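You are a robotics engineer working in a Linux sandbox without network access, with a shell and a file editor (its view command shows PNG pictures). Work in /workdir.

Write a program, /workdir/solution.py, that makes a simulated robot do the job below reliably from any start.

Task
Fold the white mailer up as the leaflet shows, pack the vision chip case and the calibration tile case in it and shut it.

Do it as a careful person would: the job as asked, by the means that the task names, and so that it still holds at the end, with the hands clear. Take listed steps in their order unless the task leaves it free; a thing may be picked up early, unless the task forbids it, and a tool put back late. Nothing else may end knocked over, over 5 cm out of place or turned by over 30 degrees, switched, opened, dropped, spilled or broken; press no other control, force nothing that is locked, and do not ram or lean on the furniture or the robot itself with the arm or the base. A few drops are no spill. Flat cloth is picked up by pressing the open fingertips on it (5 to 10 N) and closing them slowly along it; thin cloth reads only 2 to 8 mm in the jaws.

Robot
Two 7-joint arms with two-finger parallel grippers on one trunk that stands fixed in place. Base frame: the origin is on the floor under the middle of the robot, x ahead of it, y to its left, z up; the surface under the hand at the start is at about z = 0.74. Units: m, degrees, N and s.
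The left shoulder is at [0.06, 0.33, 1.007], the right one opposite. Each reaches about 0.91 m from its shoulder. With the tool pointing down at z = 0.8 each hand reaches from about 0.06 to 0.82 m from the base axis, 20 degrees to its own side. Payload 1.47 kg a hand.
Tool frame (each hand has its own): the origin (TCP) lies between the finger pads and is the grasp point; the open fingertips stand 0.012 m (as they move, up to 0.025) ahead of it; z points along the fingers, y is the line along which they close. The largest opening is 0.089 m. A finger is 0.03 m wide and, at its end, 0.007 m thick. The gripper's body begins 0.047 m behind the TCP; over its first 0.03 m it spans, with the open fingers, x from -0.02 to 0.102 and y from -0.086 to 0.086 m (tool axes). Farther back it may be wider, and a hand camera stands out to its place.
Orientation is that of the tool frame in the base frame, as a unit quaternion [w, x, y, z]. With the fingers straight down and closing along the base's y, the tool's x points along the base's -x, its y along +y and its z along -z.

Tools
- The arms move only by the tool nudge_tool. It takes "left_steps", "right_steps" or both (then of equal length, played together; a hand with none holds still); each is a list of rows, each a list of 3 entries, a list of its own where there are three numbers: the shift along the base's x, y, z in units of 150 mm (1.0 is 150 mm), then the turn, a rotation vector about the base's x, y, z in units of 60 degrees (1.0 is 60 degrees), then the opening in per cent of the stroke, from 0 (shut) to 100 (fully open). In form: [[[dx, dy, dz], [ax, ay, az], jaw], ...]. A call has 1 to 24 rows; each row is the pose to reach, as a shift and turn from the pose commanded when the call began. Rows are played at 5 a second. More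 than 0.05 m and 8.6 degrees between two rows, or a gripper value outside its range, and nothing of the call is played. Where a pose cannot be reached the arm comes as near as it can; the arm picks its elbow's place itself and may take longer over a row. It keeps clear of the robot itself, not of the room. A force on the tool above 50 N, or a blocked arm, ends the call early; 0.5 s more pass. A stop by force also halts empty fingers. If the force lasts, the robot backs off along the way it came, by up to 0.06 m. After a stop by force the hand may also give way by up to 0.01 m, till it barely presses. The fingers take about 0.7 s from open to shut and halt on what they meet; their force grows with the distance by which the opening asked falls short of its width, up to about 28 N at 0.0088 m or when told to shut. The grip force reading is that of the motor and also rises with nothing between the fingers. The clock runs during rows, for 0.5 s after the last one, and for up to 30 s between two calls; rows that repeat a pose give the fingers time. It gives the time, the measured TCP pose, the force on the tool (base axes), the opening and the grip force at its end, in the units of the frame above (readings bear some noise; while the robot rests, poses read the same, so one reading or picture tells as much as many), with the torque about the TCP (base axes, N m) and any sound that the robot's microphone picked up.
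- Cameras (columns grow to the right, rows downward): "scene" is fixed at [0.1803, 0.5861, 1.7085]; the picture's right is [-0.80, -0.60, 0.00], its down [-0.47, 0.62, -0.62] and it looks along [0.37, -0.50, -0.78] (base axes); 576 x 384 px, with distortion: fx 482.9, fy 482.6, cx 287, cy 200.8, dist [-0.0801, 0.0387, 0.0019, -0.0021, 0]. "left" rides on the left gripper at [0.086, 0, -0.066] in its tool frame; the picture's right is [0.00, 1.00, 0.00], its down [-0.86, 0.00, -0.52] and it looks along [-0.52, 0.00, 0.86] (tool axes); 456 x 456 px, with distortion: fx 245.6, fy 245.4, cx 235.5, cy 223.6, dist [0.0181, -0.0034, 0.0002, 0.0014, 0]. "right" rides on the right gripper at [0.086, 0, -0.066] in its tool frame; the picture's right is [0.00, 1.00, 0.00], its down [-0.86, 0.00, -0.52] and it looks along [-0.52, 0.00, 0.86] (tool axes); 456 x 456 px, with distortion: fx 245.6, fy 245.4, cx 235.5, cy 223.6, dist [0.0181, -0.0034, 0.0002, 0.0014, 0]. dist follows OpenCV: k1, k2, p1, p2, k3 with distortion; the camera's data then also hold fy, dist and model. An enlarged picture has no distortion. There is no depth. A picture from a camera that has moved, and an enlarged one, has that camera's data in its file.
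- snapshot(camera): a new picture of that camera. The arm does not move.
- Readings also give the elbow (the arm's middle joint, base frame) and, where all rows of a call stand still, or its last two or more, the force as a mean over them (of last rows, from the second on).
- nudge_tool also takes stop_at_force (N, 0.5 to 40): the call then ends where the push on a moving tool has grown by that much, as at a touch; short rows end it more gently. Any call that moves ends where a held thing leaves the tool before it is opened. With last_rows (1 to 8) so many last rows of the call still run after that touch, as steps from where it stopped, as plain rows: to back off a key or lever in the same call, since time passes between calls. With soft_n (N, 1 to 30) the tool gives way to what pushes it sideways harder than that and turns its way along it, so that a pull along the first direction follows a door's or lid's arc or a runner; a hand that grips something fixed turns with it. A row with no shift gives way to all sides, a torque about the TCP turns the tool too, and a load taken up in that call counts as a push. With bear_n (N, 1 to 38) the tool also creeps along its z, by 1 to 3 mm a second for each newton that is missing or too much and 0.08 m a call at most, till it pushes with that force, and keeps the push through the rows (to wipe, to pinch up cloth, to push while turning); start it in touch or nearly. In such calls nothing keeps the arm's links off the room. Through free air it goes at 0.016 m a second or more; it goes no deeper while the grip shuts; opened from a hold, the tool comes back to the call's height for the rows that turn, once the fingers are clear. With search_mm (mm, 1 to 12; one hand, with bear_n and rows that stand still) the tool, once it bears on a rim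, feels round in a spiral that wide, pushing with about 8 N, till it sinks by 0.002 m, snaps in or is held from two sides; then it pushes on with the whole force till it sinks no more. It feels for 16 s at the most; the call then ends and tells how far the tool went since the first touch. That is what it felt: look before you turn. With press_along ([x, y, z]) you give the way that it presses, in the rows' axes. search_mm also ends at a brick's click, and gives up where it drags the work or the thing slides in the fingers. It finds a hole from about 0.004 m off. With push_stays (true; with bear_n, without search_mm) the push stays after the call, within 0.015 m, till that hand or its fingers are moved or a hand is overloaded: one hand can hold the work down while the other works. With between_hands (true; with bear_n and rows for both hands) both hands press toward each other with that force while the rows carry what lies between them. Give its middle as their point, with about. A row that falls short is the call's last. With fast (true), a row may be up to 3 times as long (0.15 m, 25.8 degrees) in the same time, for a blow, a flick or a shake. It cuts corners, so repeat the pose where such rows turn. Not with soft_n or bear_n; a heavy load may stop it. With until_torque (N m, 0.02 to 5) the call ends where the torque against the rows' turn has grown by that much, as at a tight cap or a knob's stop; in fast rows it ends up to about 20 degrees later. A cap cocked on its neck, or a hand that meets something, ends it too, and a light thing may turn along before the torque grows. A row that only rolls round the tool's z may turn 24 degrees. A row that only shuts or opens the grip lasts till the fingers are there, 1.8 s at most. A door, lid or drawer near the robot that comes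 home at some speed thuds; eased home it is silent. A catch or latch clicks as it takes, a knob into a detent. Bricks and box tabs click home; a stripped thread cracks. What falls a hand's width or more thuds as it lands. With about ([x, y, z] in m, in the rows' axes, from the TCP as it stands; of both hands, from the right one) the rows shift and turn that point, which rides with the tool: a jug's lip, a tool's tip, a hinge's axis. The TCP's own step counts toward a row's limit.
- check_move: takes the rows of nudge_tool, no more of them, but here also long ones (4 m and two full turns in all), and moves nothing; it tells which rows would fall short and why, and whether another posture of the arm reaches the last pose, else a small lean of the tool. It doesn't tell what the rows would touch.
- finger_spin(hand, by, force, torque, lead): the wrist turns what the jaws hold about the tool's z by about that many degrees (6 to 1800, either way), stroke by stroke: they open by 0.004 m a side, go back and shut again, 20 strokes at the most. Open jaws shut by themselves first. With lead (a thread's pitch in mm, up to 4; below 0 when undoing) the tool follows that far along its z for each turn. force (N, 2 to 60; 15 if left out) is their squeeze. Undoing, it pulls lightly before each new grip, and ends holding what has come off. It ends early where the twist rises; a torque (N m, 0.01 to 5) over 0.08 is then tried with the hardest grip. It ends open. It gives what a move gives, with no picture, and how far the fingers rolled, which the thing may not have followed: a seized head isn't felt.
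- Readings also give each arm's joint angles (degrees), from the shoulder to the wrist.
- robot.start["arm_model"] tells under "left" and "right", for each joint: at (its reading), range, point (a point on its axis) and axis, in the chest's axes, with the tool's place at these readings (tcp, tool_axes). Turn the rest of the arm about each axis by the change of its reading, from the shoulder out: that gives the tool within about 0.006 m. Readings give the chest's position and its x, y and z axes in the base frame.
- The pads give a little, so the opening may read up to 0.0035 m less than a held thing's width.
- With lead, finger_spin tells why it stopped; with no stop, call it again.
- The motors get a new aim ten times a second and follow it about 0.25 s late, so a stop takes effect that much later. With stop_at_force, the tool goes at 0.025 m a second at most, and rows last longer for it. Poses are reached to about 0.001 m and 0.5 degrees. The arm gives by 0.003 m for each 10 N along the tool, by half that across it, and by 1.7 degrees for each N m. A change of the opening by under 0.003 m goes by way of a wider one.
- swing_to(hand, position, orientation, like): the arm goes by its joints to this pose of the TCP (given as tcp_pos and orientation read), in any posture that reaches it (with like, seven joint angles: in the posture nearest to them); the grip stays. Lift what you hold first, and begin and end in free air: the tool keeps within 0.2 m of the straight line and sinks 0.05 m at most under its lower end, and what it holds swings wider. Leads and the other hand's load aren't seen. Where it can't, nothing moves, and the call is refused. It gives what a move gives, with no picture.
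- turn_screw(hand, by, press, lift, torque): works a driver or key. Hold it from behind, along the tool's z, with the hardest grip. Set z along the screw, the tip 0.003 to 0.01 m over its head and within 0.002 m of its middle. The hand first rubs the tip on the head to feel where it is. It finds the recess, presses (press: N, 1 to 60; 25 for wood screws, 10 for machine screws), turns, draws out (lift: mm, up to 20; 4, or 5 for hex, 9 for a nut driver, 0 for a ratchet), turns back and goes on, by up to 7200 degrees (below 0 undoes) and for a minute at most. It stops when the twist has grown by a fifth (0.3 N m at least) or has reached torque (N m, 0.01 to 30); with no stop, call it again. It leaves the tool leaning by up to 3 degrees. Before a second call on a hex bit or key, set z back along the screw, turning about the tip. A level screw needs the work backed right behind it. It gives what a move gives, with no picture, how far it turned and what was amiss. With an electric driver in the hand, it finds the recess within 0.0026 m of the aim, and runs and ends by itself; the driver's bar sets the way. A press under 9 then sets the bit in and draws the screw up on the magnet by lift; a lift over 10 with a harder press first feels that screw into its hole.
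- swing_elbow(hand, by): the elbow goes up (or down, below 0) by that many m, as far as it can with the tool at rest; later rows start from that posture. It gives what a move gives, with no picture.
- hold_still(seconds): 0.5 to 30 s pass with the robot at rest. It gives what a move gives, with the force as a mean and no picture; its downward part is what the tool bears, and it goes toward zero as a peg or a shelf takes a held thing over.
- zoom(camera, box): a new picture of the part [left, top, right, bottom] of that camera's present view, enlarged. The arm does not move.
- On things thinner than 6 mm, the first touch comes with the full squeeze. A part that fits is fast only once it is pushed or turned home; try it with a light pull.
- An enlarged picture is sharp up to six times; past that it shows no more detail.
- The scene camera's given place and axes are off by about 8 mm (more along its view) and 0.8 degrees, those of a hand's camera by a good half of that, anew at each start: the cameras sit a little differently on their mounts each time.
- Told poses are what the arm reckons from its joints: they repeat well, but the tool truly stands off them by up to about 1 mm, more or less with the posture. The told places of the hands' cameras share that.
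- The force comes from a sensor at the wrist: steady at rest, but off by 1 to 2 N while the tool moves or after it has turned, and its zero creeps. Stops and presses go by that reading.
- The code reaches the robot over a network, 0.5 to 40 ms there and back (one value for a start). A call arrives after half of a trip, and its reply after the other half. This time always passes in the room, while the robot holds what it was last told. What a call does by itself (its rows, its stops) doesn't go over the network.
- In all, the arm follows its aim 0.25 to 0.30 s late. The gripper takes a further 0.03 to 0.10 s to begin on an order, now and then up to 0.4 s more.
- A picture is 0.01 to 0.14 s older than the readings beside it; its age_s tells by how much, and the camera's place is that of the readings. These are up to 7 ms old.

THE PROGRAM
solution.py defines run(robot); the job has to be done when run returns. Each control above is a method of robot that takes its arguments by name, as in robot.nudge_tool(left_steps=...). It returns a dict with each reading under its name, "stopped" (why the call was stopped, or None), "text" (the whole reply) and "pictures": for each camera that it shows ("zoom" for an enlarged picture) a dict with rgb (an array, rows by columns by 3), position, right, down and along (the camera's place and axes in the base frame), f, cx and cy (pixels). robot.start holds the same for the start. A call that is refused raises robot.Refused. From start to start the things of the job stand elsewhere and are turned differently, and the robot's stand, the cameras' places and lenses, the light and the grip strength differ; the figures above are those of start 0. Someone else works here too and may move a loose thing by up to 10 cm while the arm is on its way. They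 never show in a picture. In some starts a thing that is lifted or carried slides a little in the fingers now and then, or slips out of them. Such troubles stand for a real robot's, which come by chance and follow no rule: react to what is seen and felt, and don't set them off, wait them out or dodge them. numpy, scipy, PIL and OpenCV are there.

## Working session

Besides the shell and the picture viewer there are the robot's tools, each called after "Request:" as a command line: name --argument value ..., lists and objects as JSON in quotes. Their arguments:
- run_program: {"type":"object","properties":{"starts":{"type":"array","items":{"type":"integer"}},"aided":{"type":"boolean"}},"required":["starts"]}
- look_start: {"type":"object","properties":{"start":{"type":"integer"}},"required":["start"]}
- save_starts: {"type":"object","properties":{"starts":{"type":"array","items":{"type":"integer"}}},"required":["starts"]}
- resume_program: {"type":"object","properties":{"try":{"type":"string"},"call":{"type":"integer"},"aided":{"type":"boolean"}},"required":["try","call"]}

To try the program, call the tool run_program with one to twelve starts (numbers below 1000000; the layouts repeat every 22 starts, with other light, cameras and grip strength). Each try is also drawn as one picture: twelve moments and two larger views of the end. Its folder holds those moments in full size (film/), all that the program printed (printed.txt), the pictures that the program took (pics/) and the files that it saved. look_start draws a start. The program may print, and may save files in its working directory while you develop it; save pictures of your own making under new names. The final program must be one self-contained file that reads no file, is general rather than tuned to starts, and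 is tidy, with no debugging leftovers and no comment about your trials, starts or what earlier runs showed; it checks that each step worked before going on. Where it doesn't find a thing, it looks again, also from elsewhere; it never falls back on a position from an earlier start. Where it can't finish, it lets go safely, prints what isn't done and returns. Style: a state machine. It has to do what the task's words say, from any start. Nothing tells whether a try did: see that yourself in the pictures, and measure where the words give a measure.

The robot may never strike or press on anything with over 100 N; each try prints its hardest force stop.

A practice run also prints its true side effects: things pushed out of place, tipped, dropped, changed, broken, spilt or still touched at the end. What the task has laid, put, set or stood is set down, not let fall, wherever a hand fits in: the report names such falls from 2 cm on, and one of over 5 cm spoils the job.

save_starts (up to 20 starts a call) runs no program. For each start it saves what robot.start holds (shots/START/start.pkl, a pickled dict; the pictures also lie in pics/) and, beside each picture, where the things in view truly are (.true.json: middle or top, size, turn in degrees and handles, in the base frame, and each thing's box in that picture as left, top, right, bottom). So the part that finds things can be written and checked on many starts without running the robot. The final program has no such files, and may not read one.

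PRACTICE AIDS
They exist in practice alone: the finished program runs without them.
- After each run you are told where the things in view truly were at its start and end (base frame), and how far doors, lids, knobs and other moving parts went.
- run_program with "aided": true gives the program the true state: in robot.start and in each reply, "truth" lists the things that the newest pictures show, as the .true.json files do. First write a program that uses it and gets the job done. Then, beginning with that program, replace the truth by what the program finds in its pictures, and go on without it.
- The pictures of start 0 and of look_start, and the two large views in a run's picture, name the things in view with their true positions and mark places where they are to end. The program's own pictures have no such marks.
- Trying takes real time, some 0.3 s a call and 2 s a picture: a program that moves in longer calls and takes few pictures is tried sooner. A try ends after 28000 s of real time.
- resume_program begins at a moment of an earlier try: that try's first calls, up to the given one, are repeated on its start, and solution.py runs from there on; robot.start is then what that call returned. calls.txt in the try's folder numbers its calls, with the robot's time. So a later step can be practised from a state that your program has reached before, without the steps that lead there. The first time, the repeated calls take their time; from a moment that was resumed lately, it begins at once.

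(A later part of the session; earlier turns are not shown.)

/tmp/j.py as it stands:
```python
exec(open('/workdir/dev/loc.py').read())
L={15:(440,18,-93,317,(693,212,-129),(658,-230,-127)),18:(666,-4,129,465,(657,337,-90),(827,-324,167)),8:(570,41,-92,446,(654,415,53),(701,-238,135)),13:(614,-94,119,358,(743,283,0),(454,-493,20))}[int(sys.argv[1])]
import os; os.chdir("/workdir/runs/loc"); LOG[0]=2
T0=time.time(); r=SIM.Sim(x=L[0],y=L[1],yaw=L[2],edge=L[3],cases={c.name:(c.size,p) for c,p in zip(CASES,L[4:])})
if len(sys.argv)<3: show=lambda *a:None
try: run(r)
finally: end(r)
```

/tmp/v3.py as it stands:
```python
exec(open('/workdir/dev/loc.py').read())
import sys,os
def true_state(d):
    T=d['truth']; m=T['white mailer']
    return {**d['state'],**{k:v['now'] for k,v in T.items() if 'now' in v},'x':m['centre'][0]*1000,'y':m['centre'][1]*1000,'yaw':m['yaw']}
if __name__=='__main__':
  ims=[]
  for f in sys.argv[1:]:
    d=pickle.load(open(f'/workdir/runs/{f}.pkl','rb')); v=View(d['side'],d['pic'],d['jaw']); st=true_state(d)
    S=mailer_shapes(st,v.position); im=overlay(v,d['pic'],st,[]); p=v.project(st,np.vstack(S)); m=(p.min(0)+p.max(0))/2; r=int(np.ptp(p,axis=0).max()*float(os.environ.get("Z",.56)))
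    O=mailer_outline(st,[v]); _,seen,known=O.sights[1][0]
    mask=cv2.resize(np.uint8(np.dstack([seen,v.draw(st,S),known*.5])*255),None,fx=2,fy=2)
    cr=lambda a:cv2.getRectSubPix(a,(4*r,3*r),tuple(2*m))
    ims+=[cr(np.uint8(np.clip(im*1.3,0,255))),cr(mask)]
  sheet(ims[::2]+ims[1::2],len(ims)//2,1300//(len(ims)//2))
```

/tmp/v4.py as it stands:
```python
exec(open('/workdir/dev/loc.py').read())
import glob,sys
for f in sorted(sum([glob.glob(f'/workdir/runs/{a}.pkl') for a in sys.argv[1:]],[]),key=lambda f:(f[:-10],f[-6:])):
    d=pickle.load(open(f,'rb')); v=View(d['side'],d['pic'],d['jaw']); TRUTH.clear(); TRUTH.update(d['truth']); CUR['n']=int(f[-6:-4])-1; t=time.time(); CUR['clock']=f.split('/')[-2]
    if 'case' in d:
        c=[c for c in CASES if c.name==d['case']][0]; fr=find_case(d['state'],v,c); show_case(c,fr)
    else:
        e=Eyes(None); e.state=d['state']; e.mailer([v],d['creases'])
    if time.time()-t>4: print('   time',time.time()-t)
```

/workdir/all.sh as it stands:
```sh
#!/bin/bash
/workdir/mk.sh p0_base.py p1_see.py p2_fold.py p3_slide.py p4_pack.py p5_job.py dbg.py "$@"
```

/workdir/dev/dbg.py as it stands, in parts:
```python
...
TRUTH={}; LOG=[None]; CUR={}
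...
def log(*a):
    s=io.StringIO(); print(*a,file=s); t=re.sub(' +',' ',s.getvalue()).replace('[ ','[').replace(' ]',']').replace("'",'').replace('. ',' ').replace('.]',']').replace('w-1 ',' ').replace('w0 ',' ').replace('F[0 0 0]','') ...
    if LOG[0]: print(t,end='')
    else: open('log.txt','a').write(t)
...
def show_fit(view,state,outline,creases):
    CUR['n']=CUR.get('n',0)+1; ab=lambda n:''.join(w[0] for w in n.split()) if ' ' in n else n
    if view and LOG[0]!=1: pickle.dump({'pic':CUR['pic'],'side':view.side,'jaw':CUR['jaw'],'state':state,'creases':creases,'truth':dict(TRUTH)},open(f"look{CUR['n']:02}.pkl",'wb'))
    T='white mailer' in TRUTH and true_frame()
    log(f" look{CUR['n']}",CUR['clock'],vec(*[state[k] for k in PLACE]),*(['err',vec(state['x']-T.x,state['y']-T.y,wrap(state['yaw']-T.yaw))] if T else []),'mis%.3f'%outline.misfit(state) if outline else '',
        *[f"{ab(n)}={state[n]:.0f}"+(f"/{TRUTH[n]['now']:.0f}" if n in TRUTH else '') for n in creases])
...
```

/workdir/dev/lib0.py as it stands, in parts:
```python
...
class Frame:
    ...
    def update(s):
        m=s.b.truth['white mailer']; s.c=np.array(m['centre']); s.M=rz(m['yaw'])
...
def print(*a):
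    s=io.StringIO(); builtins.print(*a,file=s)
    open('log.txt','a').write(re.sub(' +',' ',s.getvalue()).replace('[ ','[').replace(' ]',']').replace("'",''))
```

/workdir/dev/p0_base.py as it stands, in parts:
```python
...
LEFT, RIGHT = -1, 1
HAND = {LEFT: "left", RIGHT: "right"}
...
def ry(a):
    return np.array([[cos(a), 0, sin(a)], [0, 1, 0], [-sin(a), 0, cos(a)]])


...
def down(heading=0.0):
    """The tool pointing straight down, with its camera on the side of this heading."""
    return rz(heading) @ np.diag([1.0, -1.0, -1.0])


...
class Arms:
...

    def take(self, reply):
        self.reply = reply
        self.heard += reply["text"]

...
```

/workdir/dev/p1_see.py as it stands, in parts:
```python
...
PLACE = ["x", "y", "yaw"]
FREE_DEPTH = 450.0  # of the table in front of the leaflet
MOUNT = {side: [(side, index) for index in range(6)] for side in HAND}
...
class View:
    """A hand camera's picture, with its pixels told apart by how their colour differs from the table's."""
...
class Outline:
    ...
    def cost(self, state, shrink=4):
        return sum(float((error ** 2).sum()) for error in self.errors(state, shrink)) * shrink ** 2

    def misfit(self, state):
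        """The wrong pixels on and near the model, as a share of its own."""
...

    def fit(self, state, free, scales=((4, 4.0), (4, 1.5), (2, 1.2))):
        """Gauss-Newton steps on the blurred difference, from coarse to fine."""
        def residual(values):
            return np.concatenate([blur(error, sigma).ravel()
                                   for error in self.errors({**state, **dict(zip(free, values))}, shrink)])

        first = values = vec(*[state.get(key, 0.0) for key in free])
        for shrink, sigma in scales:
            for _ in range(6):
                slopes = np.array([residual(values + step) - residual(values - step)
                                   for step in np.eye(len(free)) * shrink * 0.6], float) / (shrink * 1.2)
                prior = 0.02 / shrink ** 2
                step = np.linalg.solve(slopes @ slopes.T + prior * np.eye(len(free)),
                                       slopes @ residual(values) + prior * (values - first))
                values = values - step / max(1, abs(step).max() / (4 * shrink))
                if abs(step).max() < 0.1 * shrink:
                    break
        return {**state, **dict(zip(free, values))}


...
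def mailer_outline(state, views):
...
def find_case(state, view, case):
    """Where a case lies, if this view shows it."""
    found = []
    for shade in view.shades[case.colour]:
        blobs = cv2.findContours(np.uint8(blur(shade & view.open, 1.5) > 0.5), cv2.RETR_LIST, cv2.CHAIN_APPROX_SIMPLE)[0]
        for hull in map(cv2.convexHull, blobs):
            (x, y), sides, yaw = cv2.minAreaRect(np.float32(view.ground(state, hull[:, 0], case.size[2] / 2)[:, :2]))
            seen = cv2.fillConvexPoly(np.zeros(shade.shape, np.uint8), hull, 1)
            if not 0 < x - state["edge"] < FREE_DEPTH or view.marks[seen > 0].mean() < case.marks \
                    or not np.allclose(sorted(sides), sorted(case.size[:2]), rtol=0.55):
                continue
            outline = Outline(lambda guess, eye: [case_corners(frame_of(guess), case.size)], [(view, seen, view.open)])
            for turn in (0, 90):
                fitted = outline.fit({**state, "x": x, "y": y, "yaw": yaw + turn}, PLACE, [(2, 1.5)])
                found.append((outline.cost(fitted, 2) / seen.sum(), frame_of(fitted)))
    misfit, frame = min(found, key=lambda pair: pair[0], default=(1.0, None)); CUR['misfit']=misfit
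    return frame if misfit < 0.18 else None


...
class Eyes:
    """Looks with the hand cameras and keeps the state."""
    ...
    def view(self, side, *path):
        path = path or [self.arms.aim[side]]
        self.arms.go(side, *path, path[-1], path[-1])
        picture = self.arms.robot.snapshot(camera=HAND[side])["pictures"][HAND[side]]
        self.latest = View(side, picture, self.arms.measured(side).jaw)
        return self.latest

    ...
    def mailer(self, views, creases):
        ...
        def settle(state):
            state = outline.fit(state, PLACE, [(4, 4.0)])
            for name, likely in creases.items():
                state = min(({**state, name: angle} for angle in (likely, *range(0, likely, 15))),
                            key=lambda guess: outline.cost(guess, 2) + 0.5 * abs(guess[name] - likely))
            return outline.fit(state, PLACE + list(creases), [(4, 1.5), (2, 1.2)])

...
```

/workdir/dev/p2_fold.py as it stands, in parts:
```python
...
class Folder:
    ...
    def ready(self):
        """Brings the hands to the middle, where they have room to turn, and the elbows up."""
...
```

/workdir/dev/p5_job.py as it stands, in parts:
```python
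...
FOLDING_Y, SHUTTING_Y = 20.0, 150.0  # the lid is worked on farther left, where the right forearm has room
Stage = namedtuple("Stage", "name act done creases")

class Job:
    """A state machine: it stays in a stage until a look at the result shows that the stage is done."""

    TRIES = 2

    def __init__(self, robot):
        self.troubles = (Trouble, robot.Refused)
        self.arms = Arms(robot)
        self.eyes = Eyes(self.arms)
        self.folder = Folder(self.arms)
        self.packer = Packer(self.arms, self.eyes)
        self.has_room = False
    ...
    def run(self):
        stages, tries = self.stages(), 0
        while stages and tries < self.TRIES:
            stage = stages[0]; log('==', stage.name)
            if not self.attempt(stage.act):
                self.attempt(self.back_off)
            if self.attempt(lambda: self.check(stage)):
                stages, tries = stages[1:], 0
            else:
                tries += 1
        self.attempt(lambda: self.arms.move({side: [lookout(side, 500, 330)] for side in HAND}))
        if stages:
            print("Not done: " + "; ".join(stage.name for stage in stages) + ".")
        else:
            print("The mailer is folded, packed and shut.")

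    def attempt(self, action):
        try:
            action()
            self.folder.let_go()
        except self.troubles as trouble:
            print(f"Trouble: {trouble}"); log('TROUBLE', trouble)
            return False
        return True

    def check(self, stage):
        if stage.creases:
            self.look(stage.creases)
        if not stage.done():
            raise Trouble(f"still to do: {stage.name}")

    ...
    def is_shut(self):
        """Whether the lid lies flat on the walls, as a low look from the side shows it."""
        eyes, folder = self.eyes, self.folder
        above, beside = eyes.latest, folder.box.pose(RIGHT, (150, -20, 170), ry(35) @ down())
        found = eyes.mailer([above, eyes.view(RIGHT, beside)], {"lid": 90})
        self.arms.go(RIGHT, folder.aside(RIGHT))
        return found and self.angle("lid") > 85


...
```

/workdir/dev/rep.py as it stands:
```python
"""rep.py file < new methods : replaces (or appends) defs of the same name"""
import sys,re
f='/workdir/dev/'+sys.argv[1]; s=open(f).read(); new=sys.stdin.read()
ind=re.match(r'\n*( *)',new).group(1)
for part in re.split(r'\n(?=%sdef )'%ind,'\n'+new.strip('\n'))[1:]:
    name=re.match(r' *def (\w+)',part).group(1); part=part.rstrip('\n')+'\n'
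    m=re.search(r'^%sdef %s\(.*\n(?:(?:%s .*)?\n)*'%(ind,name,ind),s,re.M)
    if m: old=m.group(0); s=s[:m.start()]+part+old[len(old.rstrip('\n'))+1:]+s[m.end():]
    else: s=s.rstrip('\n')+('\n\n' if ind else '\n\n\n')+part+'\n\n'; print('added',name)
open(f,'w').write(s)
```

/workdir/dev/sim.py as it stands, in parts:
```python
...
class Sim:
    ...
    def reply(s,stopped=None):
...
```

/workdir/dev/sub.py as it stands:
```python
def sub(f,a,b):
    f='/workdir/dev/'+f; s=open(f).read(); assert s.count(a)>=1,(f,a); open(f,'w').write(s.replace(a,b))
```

View /workdir/view/a.png

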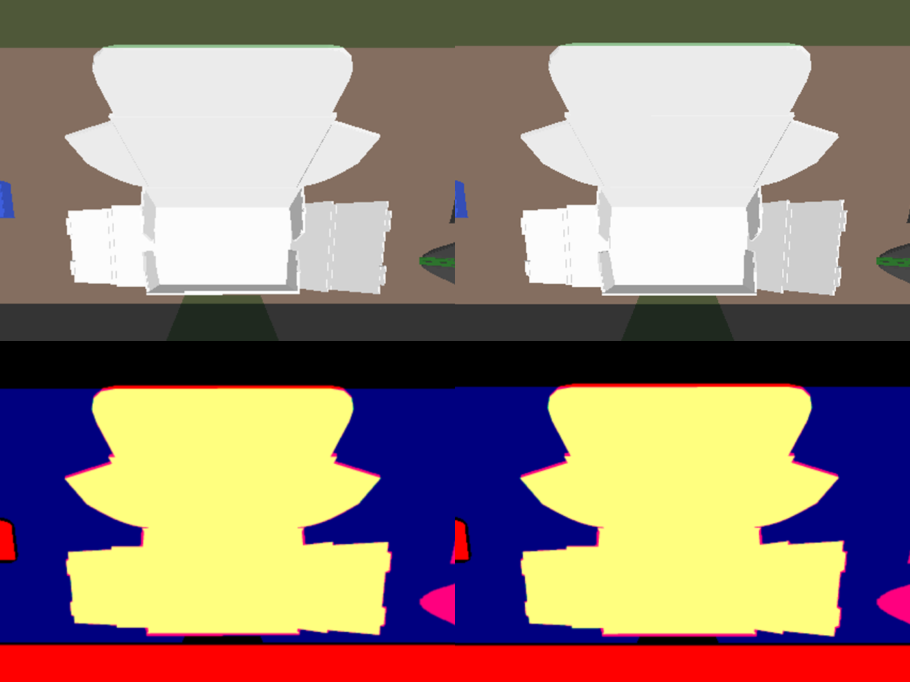

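```bash
cd /workdir && python3 - <<'E'
exec(open('/workdir/dev/sub.py').read())
sub('p1_see.py','''            state = outline.fit(state, PLACE, [(4, 4.0)])
            for name''','''            state = outline.fit(state, PLACE)
            for name''')
E
python3 /tmp/v4.py 'loc/look1[67]' | cut -c1-130; (python3 /tmp/j.py 8 > /tmp/j8.txt 2>&1 &  python3 /tmp/j.py 18 > /tmp/j18.txt 2>&1; wait); for s in 8 18; do grep -E "^( look| case|TROUBLE|  !|Not|The|hits|Trace|\w*Error)" /tmp/j$s.txt | cut -c1-150 | tail -n 18; done; nproc
```

```text
 look16 loc [553.9 20.2 -89.9] err [0.2 0.1 -0] mis0.002 back=73/73 ro=47/48
 look17 loc [553.6 19.3 -90] err [0.1 0.4 -0.1] mis0.012 back=73/73 ro=16/52
 case2 blue mis0.01 [654 413.9 53.1] err [0 -1.1 0.1]
 case3 black mis0.01 [700.8 -237.7 135.1] err [-0.2 0.3 0.1]
 case4 black mis0.01 [700.7 -237.4 135.2] err [-0.3 0.6 0.2]
 look5 94.5 [522.6 21.3 -88.2] err [-0.4 -0 -0] mis0.000
 look6 147.7 [516.5 27.2 -86.9] err [0.3 0.1 -0] mis0.003 back=76/76
 look7 175.0 [526.5 16.8 -91.4] err [0.3 0.1 0] mis0.002 back=71/71
 look8 219.8 [534.6 16.9 -86.4] err [0.2 0 0] mis0.002 back=73/73 front=90/94
 look9 235.8 [535.2 19.8 -90.2] err [0.1 0 0] mis0.003 back=73/74 front=87/90
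 look10 272.9 [534.8 20.2 -90.1] err [-0.1 -0.1 0] mis0.002 back=73/73 front=87/90 lfe=83/82 lbe=75/86
 look11 310.3 [534.3 20.3 -90] err [-0.1 -0.1 0] mis0.001 back=71/71 front=86/90 rfe=84/96 rbe=76/87
 look12 339.0 [534.5 20.2 -89.9] err [-0.1 0 -0] mis0.001 back=73/73 ro=47/48
 look13 396.1 [533.1 20.4 -91.2] err [-2.3 0.5 -0.1] mis0.006 back=88/88 ro=88/90
 look14 424.8 [532.4 19.2 -90.2] err [-2.4 -0.4 -0.1] mis0.017 back=83/84 lo=24/48
TROUBLE still to do: raise the left side wall
 look15 453.6 [532.8 20.8 -90.2] err [-2 -0 -0.1] mis0.021 back=83/84 lo=15/52
TROUBLE still to do: raise the left side wall
Not done: raise the left side wall; roll the left inner wall in; pack the vision chip case; pack the calibration tile case; fold the tuck flap; fold t
hits {(left palm, tuck): (127.2, 2.9), (left cam, tuck): (155.3, 1.2), (left cam, lid): (156.8, 0.5), (left palm, left wing): (161.6, 8.7)} real 92
 look9 223.0 [530.1 -19.8 -101.8] err [-0.3 0.1 0.1] mis0.000
 look10 249.8 [540.8 17.9 -91.5] err [-0.1 -0.1 0.1] mis0.000
 look11 302.9 [538.9 20.6 -89.9] err [0.5 0.1 0] mis0.003 back=76/76
 look12 347.7 [547.4 20.9 -85.2] err [0.8 0.1 -0] mis0.002 back=74/74 front=90/94
 look13 363.9 [554.1 19.9 -90.2] err [0.2 0.1 0] mis0.003 back=74/74 front=87/90
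 look14 400.9 [554.2 19.9 -90.1] err [0.3 -0.1 0] mis0.004 back=75/76 front=86/90 lfe=82/96 lbe=57/87
 look15 438.1 [553.2 20.7 -89.9] err [-0.3 0.1 -0] mis0.003 back=76/76 front=87/90 rfe=84/96 rbe=57/87
 look16 466.9 [553.6 20.1 -89.9] err [-0.2 0 0] mis0.003 back=73/74 ro=47/48
TROUBLE a pose was out of reach
TROUBLE a pose was out of reach
 look17 496.1 [547.7 8.3 -86.9] err [-0.5 -0.9 0.2] mis0.029 back=77/78 ro=29/46
TROUBLE still to do: roll the right inner wall in
TROUBLE a pose was out of reach
TROUBLE a pose was out of reach
 look18 537.6 [537.6 -10.5 -82.3] err [-1 -0.5 0] mis0.030 back=77/77 ro=36/46
TROUBLE still to do: roll the right inner wall in
Not done: roll the right inner wall in; raise the left side wall; roll the left inner wall in; pack the vision chip case; pack the calibration tile ca
hits {(right link1, table): (259.6, 45.3), (left palm, lid): (282.4, 1.4), (left palm, tuck): (282.4, 5.9), (left palm, left wing): (514.2, 0.2)} real
2
```

```bash
cd /workdir && python3 - <<'E'
exec(open('/workdir/dev/sub.py').read())
sub('p1_see.py','(likely, *range(0, likely, 15))','range(likely + 21, -3, -3)')
E
grep -n -A14 "== roll the right" /tmp/j18.txt | head -24 | cut -c1-170; grep -n "out of reach" -B8 -A3 dev/sim.py | cut -c1-220
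```

```text
65:== roll the right inner wall in
66- j right [-132 -19 146 124 16 37 -175] None
67- ! 487.5 [right hand out of reach 0.006 [-114 -14 127 121 14 48 -175]]
68-Trouble: a pose was out of reach
69-TROUBLE a pose was out of reach
70- j right [-132 -19 146 124 16 37 -175] None
71- j right [-128 -9 142 122 6 48 -169] None
72- ! 491.7 [right hand out of reach 0.004 [-134 -19 149 124 14 37 -175]]
73-Trouble: a pose was out of reach
74-TROUBLE a pose was out of reach
75- j right [-128 -9 142 122 6 48 -169] None
76- look17 496.1 [547.7 8.3 -86.9] err [-0.5 -0.9 0.2] mis0.029 back=77/78 ro=29/46
77- j right [-128 -9 142 122 6 48 -169] None
78-Trouble: still to do: roll the right inner wall in
79-TROUBLE still to do: roll the right inner wall in
80:== roll the right inner wall in
81- j right [-128 -9 142 122 6 48 -169] None
82- j right [-128 -9 142 122 6 48 -169] None
83- j right [-128 -9 142 122 6 48 -169] None
84- j right [-128 -9 142 122 6 48 -169] None
85- j right [-128 -9 142 122 6 48 -169] None
86- j right [-128 -9 142 122 6 48 -169] None
87- j right [-141 -18 154 124 11 37 -175] None
88- ! 529.4 [right hand out of reach 0.055 [-121 -13 132 120 12 48 -175]]
142-        s.play({hand:q},max(.5,abs(q-s.q[hand]).max()/1.0)); s.play({},.5); s.cmd[hand]=(p,R); return s.reply()
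143-    def nudge_tool(s,left_steps=None,right_steps=None,stop_at_force=None):
144-        rows={h:r for h,r in (('left',left_steps),('right',right_steps)) if r}; c0=dict(s.cmd); F0=s.forces(); st=None
145-        for i in range(len(next(iter(rows.values())))):
146-            q={};T=.2
147-            for h,r in rows.items():
148-                p=c0[h][0]+np.array(r[i][0])*.15;R=Rotation.from_rotvec(np.array(r[i][1])*60,degrees=True).as_matrix()@c0[h][1]
149-                q[h],e=ik(h,s.q[h],p,R); dist=np.linalg.norm(p-s.cmd[h][0])
150:                if e>2e-3 and not any('reach' in x for x in s.msg): s.msg.append(f'{h} hand out of reach {e:.3f} {np.degrees(q[h]).round()}')
151-                j=r[i][2]*.0004445 if r[i][2]>0 else -.004
152-                if dist<1e-6 and np.allclose(R,s.cmd[h][1]): T=max(T,abs(j-s.jaw[h])/.065)
153-                T=max(T,abs(q[h]-s.q[h]).max()/1.0,dist/.025 if stop_at_force else 0); s.cmd[h]=(p,R); s.jaw[h]=j
```

```bash
cd /workdir && python3 - <<'E'
exec(open('/workdir/dev/sub.py').read())
sub('p0_base.py','''    def take(self, reply):''','''    def wound_up(self):
        """Whether an upper arm has rolled so far that the wrist may run out of travel."""
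        return any(abs(self.reply[name + "_joint angles"][2]) > 70 for name in HAND.values())

    def take(self, reply):''')
sub('p5_job.py','''            if not self.attempt(stage.act):
''','''            if not self.attempt(self.unwind, stage.act):
''')
sub('p5_job.py','''    def attempt(self, action):
        try:
            action()
''','''    def attempt(self, *actions):
        try:
            for action in actions:
                action()
''')
sub('p5_job.py','''    def check(self, stage):''','''    def unwind(self):
        if self.arms.wound_up():
            self.folder.ready()

    def check(self, stage):''')
sub('p5_job.py',"log('==', stage.name)","log('==', stage.name, *[np.round(self.arms.reply[h + '_joint angles'][2]) for h in HAND.values()])")
E
(python3 /tmp/j.py 8 > /tmp/j8.txt 2>&1 &  python3 /tmp/j.py 18 > /tmp/j18.txt 2>&1; wait); for s in 8 18; do grep -E "^(==| look| case|TROUBLE| !|Not|The|hits|Trace|\w*Error)" /tmp/j$s.txt | cut -c1-150 | tail -n 24; done
```

```text
== raise the back wall -11.0 -10.0
 look5 94.5 [522.6 21.3 -88.2] err [-0.4 -0 -0] mis0.000
 look6 147.7 [516.5 27.2 -86.9] err [0.3 0.1 -0] mis0.003 back=76/76
== raise the front wall -6.0 2.0
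 look7 175.0 [526.5 16.8 -91.4] err [0.3 0.1 0] mis0.002 back=71/71
 look8 219.8 [534.6 16.9 -86.4] err [0.2 0 0] mis0.002 back=73/73 front=90/94
 look9 235.8 [535.2 19.8 -90.2] err [0.1 0 0] mis0.003 back=73/74 front=87/90
== fold the left ears in -9.0 101.0
 look10 278.1 [534.8 20.1 -90] err [-0 -0.1 0.1] mis0.001 back=73/73 front=87/90 lfe=83/82 lbe=76/87
== fold the right ears in -9.0 -4.0
 look11 315.2 [534.3 20.5 -89.9] err [-0.1 0.1 0.1] mis0.001 back=73/73 front=86/90 rfe=83/82 rbe=75/87
== raise the right side wall -10.0 -13.0
 look12 344.0 [534.9 20.2 -89.9] err [0.2 0.1 -0] mis0.002 back=73/73 ro=47/48
== roll the right inner wall in -8.0 9.0
 ! 378.9 [heard: a click]
 look13 401.0 [534.2 20.2 -91.2] err [-2 0.4 -0.1] mis0.005 back=87/88 ro=88/90
== raise the left side wall 5.0 -9.0
 look14 429.7 [532.7 19.2 -90.2] err [-2.2 -0.3 -0.1] mis0.017 back=83/84 lo=23/48
TROUBLE still to do: raise the left side wall
== raise the left side wall 0.0 -4.0
 look15 458.5 [532.4 20.6 -90.2] err [-2.3 0.1 -0.1] mis0.023 back=83/84 lo=15/52
TROUBLE still to do: raise the left side wall
Not done: raise the left side wall; roll the left inner wall in; pack the vision chip case; pack the calibration tile case; fold the tuck flap; fold t
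hits {(left palm, tuck): (127.2, 2.9), (left cam, tuck): (155.3, 1.2), (left cam, lid): (156.8, 0.5), (left palm, left wing): (161.6, 8.7)} real 76
 case4 black mis0.01 [827 -323.1 166.8] err [-0 0.9 -0.2]
 case5 black mis0.00 [741.8 -319.9 175] err [-0.4 -0 0.1]
== raise the back wall -8.0 -6.0
 look6 164.4 [638.2 63.6 171.8] err [-0.2 0.1 -0] mis0.000
 look7 190.0 [568.8 75.6 -150.5] err [-0.2 0.1 -0.1] mis0.000
 look8 196.2 [568.4 75.7 -150.4] err [-0.6 0.2 -0] mis0.000
 look9 223.0 [530.1 -19.8 -101.8] err [-0.3 0.1 0.1] mis0.000
 look10 249.8 [540.8 17.9 -91.5] err [-0.1 -0.1 0.1] mis0.000
 look11 302.9 [538.9 20.6 -89.9] err [0.5 0.1 0] mis0.003 back=76/76
== raise the front wall 0.0 1.0
 look12 347.7 [547.3 20.9 -85.2] err [0.7 0.1 -0] mis0.002 back=74/74 front=90/94
 look13 363.9 [554.2 19.9 -90.2] err [0.2 0.1 0] mis0.003 back=74/74 front=87/90
== fold the left ears in -6.0 103.0
 look14 406.3 [554.1 20 -90.1] err [0.4 -0.1 0] mis0.001 back=73/74 front=87/90 lfe=82/82 lbe=76/87
== fold the right ears in -8.0 -1.0
 look15 443.3 [553.9 20.4 -90] err [0.5 0 0] mis0.001 back=73/74 front=86/90 rfe=81/82 rbe=76/86
== raise the right side wall -7.0 -11.0
 look16 472.1 [553.9 20.9 -90] err [0.2 0.8 -0.1] mis0.008 back=73/74 ro=27/48
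TROUBLE still to do: raise the right side wall
== raise the right side wall -6.0 12.0
 look17 500.8 [553.5 19.6 -90.1] err [0 0.6 -0.2] mis0.012 back=73/74 ro=17/52
TROUBLE still to do: raise the right side wall
Not done: raise the right side wall; roll the right inner wall in; raise the left side wall; roll the left inner wall in; pack the vision chip case; p
hits {(right link1, table): (259.6, 45.3), (left palm, lid): (282.4, 1.4), (left palm, tuck): (282.4, 5.9)} real 80
```

```bash
cd /workdir && cat > /tmp/v5.py <<'E'
exec(open('/tmp/v3.py').read().split("if __name__")[0])
d=pickle.load(open('/workdir/runs/loc/look17.pkl','rb')); v=View(d['side'],d['pic'],d['jaw']); st=true_state(d); O=mailer_outline(st,[v])
print({k:round(x) for k,x in d['state'].items() if isinstance(k,str)}, d['creases']); print({k:round(x) for k,x in st.items() if isinstance(k,str)})
for S in (st,d['state']): print([(a,round(O.cost({**S,'right outer':a},2))) for a in range(0,70,5)])
E
python3 /tmp/v5.py
```

```text
{'edge': 465, 'x': 554, 'y': 20, 'yaw': -90, 'back': 73, 'front': 86, 'left front ear': 82, 'left back ear': 76, 'right front ear': 81, 'right back ear': 76, 'right outer': 17} {'back': 78, 'right outer': 48}
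{'edge': 465, 'x': 554, 'y': 19, 'yaw': -90, 'back': 74, 'front': 90, 'left front ear': 82, 'left back ear': 86, 'right front ear': 90, 'right back ear': 86, 'right outer': 52, 'lid': 0, 'tuck': 0, 'left outer': 0, 'left top': 0, 'left inner': 0, 'left wing': 0, 'right top': 1, 'right inner': 1, 'right wing': 0}
[(0, 3224), (5, 2845), (10, 2594), (15, 2557), (20, 2662), (25, 2653), (30, 2651), (35, 2584), (40, 2414), (45, 2168), (50, 1886), (55, 2170), (60, 2698), (65, 3312)]
[(0, 2637), (5, 2265), (10, 1967), (15, 1880), (20, 1960), (25, 1994), (30, 1963), (35, 1896), (40, 1746), (45, 1508), (50, 1248), (55, 1519), (60, 2028), (65, 2632)]
```

```bash
cd /workdir && python3 dev/rep.py p1_see.py <<'E'
    def mailer(self, views, creases):
        """Brings the mailer's place and these creases up to date; tells whether the views show it."""
        outline, free = mailer_outline(self.state, views), PLACE + list(creases)

        def doubt(state):
            return outline.cost(state, 2) + sum(0.5 * abs(state[name] - likely) for name, likely in creases.items())

        def settle(state):
            state = outline.fit(outline.fit(state, PLACE, SCALES[:1]), free, SCALES[1:])
            for name, likely in creases.items():
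                state = min(({**state, name: angle} for angle in (state[name], *range(0, likely + 20, 4))), key=doubt)
            return outline.fit(state, free, SCALES[2:])

        state = min(settle({**self.state, **creases}), settle(self.state), key=doubt)
        if outline.misfit(state) > 0.03:
            shifts = itertools.product(range(-120, 121, 40), range(-120, 121, 40), range(-40, 41, 20))
            guesses = [{**self.state, **{key: self.state[key] + by for key, by in zip(PLACE, shift)}} for shift in shifts]
            state = min([state] + [settle(guess) for guess in sorted(guesses, key=outline.cost)[:3]], key=doubt)
        show_fit(views[-1], state, outline, creases)
        if outline.misfit(state) > 0.1:
            return False
        self.state = state
        return True
E
python3 - <<'E'
exec(open('/workdir/dev/sub.py').read())
f='p1_see.py'
sub(f,'scales=((4, 4.0), (4, 1.5), (2, 1.2))','scales=SCALES')
sub(f,'PLACE, [(4, 4.0)])','PLACE, SCALES[:1])')
sub(f,'PLACE, [(2, 1.5)])','PLACE, SCALES[2:])')
sub(f,'FREE_DEPTH = ','SCALES = [(4, 4.0), (4, 1.5), (2, 1.2)]  # by how much a picture is shrunk and then blurred\nFREE_DEPTH = ')
E
python3 /tmp/v4.py '033*/look*' 'loc/look1[67]'| cut -c1-130 | cut -d' ' -f2,7-;  (python3 /tmp/j.py 8 > /tmp/j8.txt 2>&1 &  python3 /tmp/j.py 18 > /tmp/j18.txt 2>&1; wait); for s in 8 18; do grep -E "^( look| case|TROUBLE| !|Not|The|hits|Trace|\w*Error)" /tmp/j$s.txt | cut -c1-150 | tail -n 18; done
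```

```text
look6 err [-1 -0.2 -0.1] mis0.001 back=1/-0
look7 err [-1.2 -0.6 0.2] mis0.000
look8 err [-0.8 -0.3 0.4] mis0.001 back=75/74
look9 err [-1.6 -0.3 0.6] mis0.001 back=73/72 front=87/85
look10 err [-1.2 -0.1 0.1] mis0.001 back=71/70 front=86/86
look11 err [-1.5 0.5 0.3] mis0.002 back=69/68 front=87/86 lfe=86/91 lbe=85/83
look12 err [-1 0.6 0.2] mis0.002 back=69/69 front=88/86 rfe=86/92 rbe=82/82
look13 err [-2.4 -0.1 -0.1] mis0.005 back=67/67 ro=46/46
look14 err [-1.9 0.7 0.4] mis0.003 back=90/89 ro=89/90
look15 err [-1 -0.3 0.5] mis0.002 back=89/89 lo=46/46
look16 err [0.5 0 0.5] mis0.001 back=89/88 lo=89/90
look18 err [-0.1 0.2 0.3] mis0.002 back=89/88
look21 err [0.5 0.2 0.3] mis0.003 back=89/88
look23 err [0.3 0.2 0.3] mis0.001 back=89/88
look8 err [-0.4 1.7 0.3] mis0.004
look9 err [-0.2 1.2 -0.3] mis0.003
look10 err [0.9 1.4 -0.5] mis0.002
look11 err [1.4 1.2 -0] mis0.001 back=74/74
look12 err [0.8 1.4 0.3] mis0.001 back=70/70 front=89/86
look13 err [0.8 1.7 -0.2] mis0.001 back=69/68 front=89/87
look14 err [1.1 1.6 -0.5] mis0.001 back=67/66 front=90/87 lfe=84/92 lbe=85/80
look15 err [0.9 1.7 -0.2] mis0.002 back=65/65 front=90/87 lfe=86/93 lbe=88/83
look16 err [0.2 0.1 -0] mis0.001 back=73/74 ro=47/48
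look17 err [0.1 0.1 -0] mis0.002 back=73/74 ro=51/52
 ! 358.3 [heard: a click]
 look12 380.4 [533.3 20 -91.2] err [-2.1 0.4 -0.2] mis0.005 back=87/88 ro=88/90
 look13 409.2 [533 19.9 -90.3] err [-1.8 0.4 -0.2] mis0.005 back=83/84 lo=48/48
 ! 438.9 [heard: a click]
 look14 456.8 [532.6 19.9 -90.1] err [-2.4 0.2 -0] mis0.005 back=83/84 lo=89/89
 case15 blue mis0.01 [654.3 415.2 52.9] err [0.3 0.2 -0.1]
 look16 496.7 [532.5 19.8 -90.1] err [-2.6 0.1 -0] mis0.006 back=83/84
 case17 blue mis0.00 [536.4 55.1 179.9] err [-0.2 1 0]
 case18 black mis0.01 [621.8 -334.9 135.2] err [-0.3 0.6 0.2]
 look19 537.2 [532.7 19.8 -90.1] err [-2.5 0.1 0] mis0.006 back=83/84
 case20 black mis0.01 [537.2 -14.7 179.9] err [-0.3 -0.5 0]
 look21 569.7 [531.3 150.3 -90.1] err [-3.4 0.1 -0] mis0.007 back=83/84 tuck=64/57
 look22 610.3 [531.7 150.2 -89.8] err [-3.4 -0.1 0.3] mis0.005 back=85/87 lid=0/-0 lw=91/94
 look23 650.7 [531.9 150.9 -89.9] err [-3.1 0.1 -0.1] mis0.002 back=89/88 lid=-3/-0 rw=91/93
 look24 704.7 [534.2 148.7 -90.8] err [-0.5 0.3 -0] mis0.006 lid=69/93 tuck=46/87
 look25 709.3 [533.9 149 -90.9] err [-0.8 0.6 -0.1] mis0.011 lid=93/93
The mailer is folded, packed and shut.
hits {(left palm, tuck): (127.2, 2.7), (left palm, left wing): (335.0, 2.8)} real 113
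 look19 605.7 [551.8 19.6 -90.1] err [-2.1 0.1 0] mis0.006 back=83/84 lo=88/89
 case20 blue mis0.01 [622.2 375.2 90] err [-0 -0.4 0.1]
 look21 645.9 [551.4 19.6 -90.1] err [-2.6 0.1 -0] mis0.007 back=82/84
 case22 blue mis0.01 [557.1 54.7 -0.1] err [-0.4 1.1 -0.1]
 case23 black mis0.01 [621.9 -350.4 176.9] err [-0.2 -0.1 -0]
 look24 686.3 [552 19.6 -90.1] err [-2.1 0.1 0] mis0.006 back=83/84
 case25 black mis0.01 [556.5 -14.7 -0.5] err [-0.2 -0.5 -0.4]
 look26 718.9 [550.8 150.1 -90.1] err [-2.9 0.2 0] mis0.007 back=87/88 tuck=63/56
 look27 759.3 [551.6 150.1 -89.8] err [-2.5 0 0.3] mis0.005 back=85/87 lid=0/-0 lw=91/94
 look28 799.7 [551.2 150.7 -89.8] err [-2.8 0 0] mis0.002 back=88/88 lid=-1/0 rw=90/93
 look29 853.7 [553.5 148.5 -90.6] err [-0.5 0.3 0] mis0.005 lid=68/93 tuck=90/87
 look30 858.3 [552.7 148.9 -90.7] err [-1.3 0.7 -0.1] mis0.015 lid=71/92
TROUBLE still to do: shut the lid
 look31 895.1 [555.1 148 -90.4] err [0.8 0.2 0.1] mis0.005 lid=68/94 tuck=89/86
 look32 899.7 [553.6 148.5 -90.9] err [-0.8 0.7 -0.4] mis0.017 lid=74/94
TROUBLE still to do: shut the lid
Not done: shut the lid.
hits {(left palm, tuck): (275.9, 10.9), (left palm, left wing): (483.2, 7.1)} real 139
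```

```bash
cd /workdir && Z=.9 python3 /tmp/v3.py loc/look29 loc/look30; python3 -c "
import cv2; a=cv2.imread('/workdir/view/a.png'); cv2.imwrite('/workdir/view/a.png',cv2.resize(a,None,fx=.6,fy=.6))"
```

```text
(no output)
```

View /workdir/view/a.png

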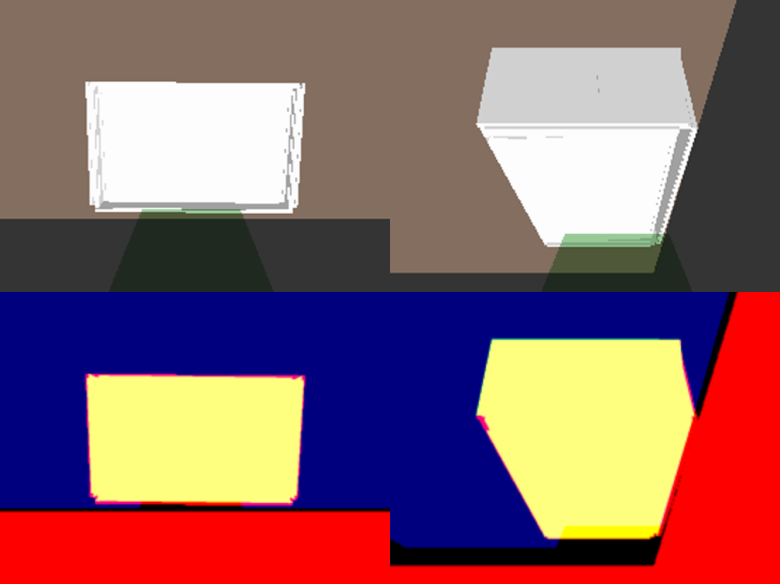

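```bash
cd /workdir && python3 - <<'E'
exec(open('/workdir/dev/sub.py').read())
sub('p5_job.py','(150, -20, 170), ry(35) @ down()','(170, -62, 210), ry(44) @ down()')
sub('p5_job.py','TRIES = 2','TRIES = 3')
E
python3 /tmp/j.py 18 > /tmp/j18.txt 2>&1; tail -n 6 /tmp/j18.txt | cut -c1-150; ./all.sh
```

```text
 look34 942.7 [555.1 148.3 -90.6] err [0.3 0.9 -0.2] mis0.030 lid=77/95
Trouble: still to do: shut the lid
TROUBLE still to do: shut the lid
Not done: shut the lid.
hits {(left palm, tuck): (275.9, 10.9), (left palm, left wing): (483.2, 7.1)} real 200
{left: (([-56., -17., -17., 41., -116., 17., -163]), ([36., 75., 49., 145., 96., 110., 131])), right: (([-108., -59., -55., 47., -28., -14., -156]), (
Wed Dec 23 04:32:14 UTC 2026
```

```bash
cd /workdir && Z=.9 python3 /tmp/v3.py loc/look30 loc/look34; python3 -c "
import cv2; a=cv2.imread('/workdir/view/a.png'); cv2.imwrite('/workdir/view/a.png',cv2.resize(a,None,fx=.6,fy=.6))"
```

```text
(no output)
```

View /workdir/view/a.png

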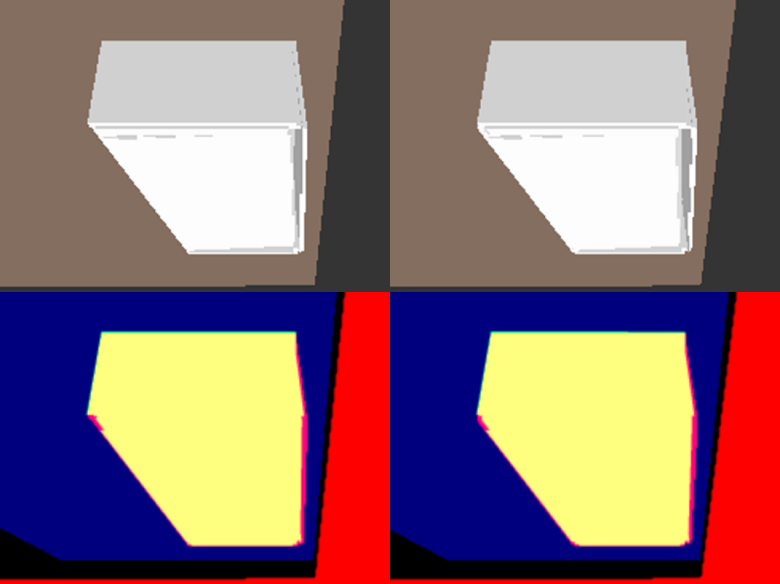

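```bash
cd /workdir && python3 - <<'E'
exec(open('/workdir/dev/sub.py').read())
sub('p5_job.py','eyes.view(RIGHT, beside)], {"lid": 90})','eyes.view(RIGHT, beside)], {"lid": 90, "tuck": 88})')
E
cat > /tmp/v6.py <<'E'
exec(open('/workdir/dev/loc.py').read())
for n in (29,31,33):
    D=[pickle.load(open(f'/workdir/runs/loc/look{k}.pkl','rb')) for k in (n,n+1)]; TRUTH.update(D[1]['truth']); CUR['clock']=0
    e=Eyes(None); e.state=D[0]['state']; e.mailer([View(d['side'],d['pic'],d['jaw']) for d in D],{'lid':90,'tuck':88})
E
python3 /tmp/v6.py; ./all.sh
```

```text
 look1 0 [553.1 149.2 -90.3] err [-0.9 1 0.3] mis0.016 lid=86/92 tuck=79/87
 look2 0 [554.3 148.8 -90.6] err [-0.1 1 -0.1] mis0.016 lid=86/94 tuck=78/86
 look3 0 [555.4 148.4 -90.5] err [0.6 1 -0.1] mis0.022 lid=87/95 tuck=77/84
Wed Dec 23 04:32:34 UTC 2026
```

```bash
cd /workdir && sed -i 's/{"lid": 90, "tuck": 88}/SHUT/' dev/p5_job.py && sed -i 's/^Stage = namedtuple/SHUT = {"lid": 90, "tuck": 88, "front": 89}\nStage = namedtuple/' dev/p5_job.py && sed -i "s/{'lid':90,'tuck':88}/SHUT/" /tmp/v6.py && python3 /tmp/v6.py; ./all.sh
```

```text
 look1 0 [554 149.4 -90.5] err [0 1.2 0.1] mis0.003 lid=94/92 tuck=88/87 front=81/84
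 look2 0 [555.2 149 -90.5] err [0.8 1.2 -0] mis0.003 lid=89/94 tuck=88/86 front=80/84
 look3 0 [556.7 148.6 -90.7] err [1.9 1.2 -0.3] mis0.007 lid=88/95 tuck=88/84 front=79/83
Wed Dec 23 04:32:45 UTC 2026
```

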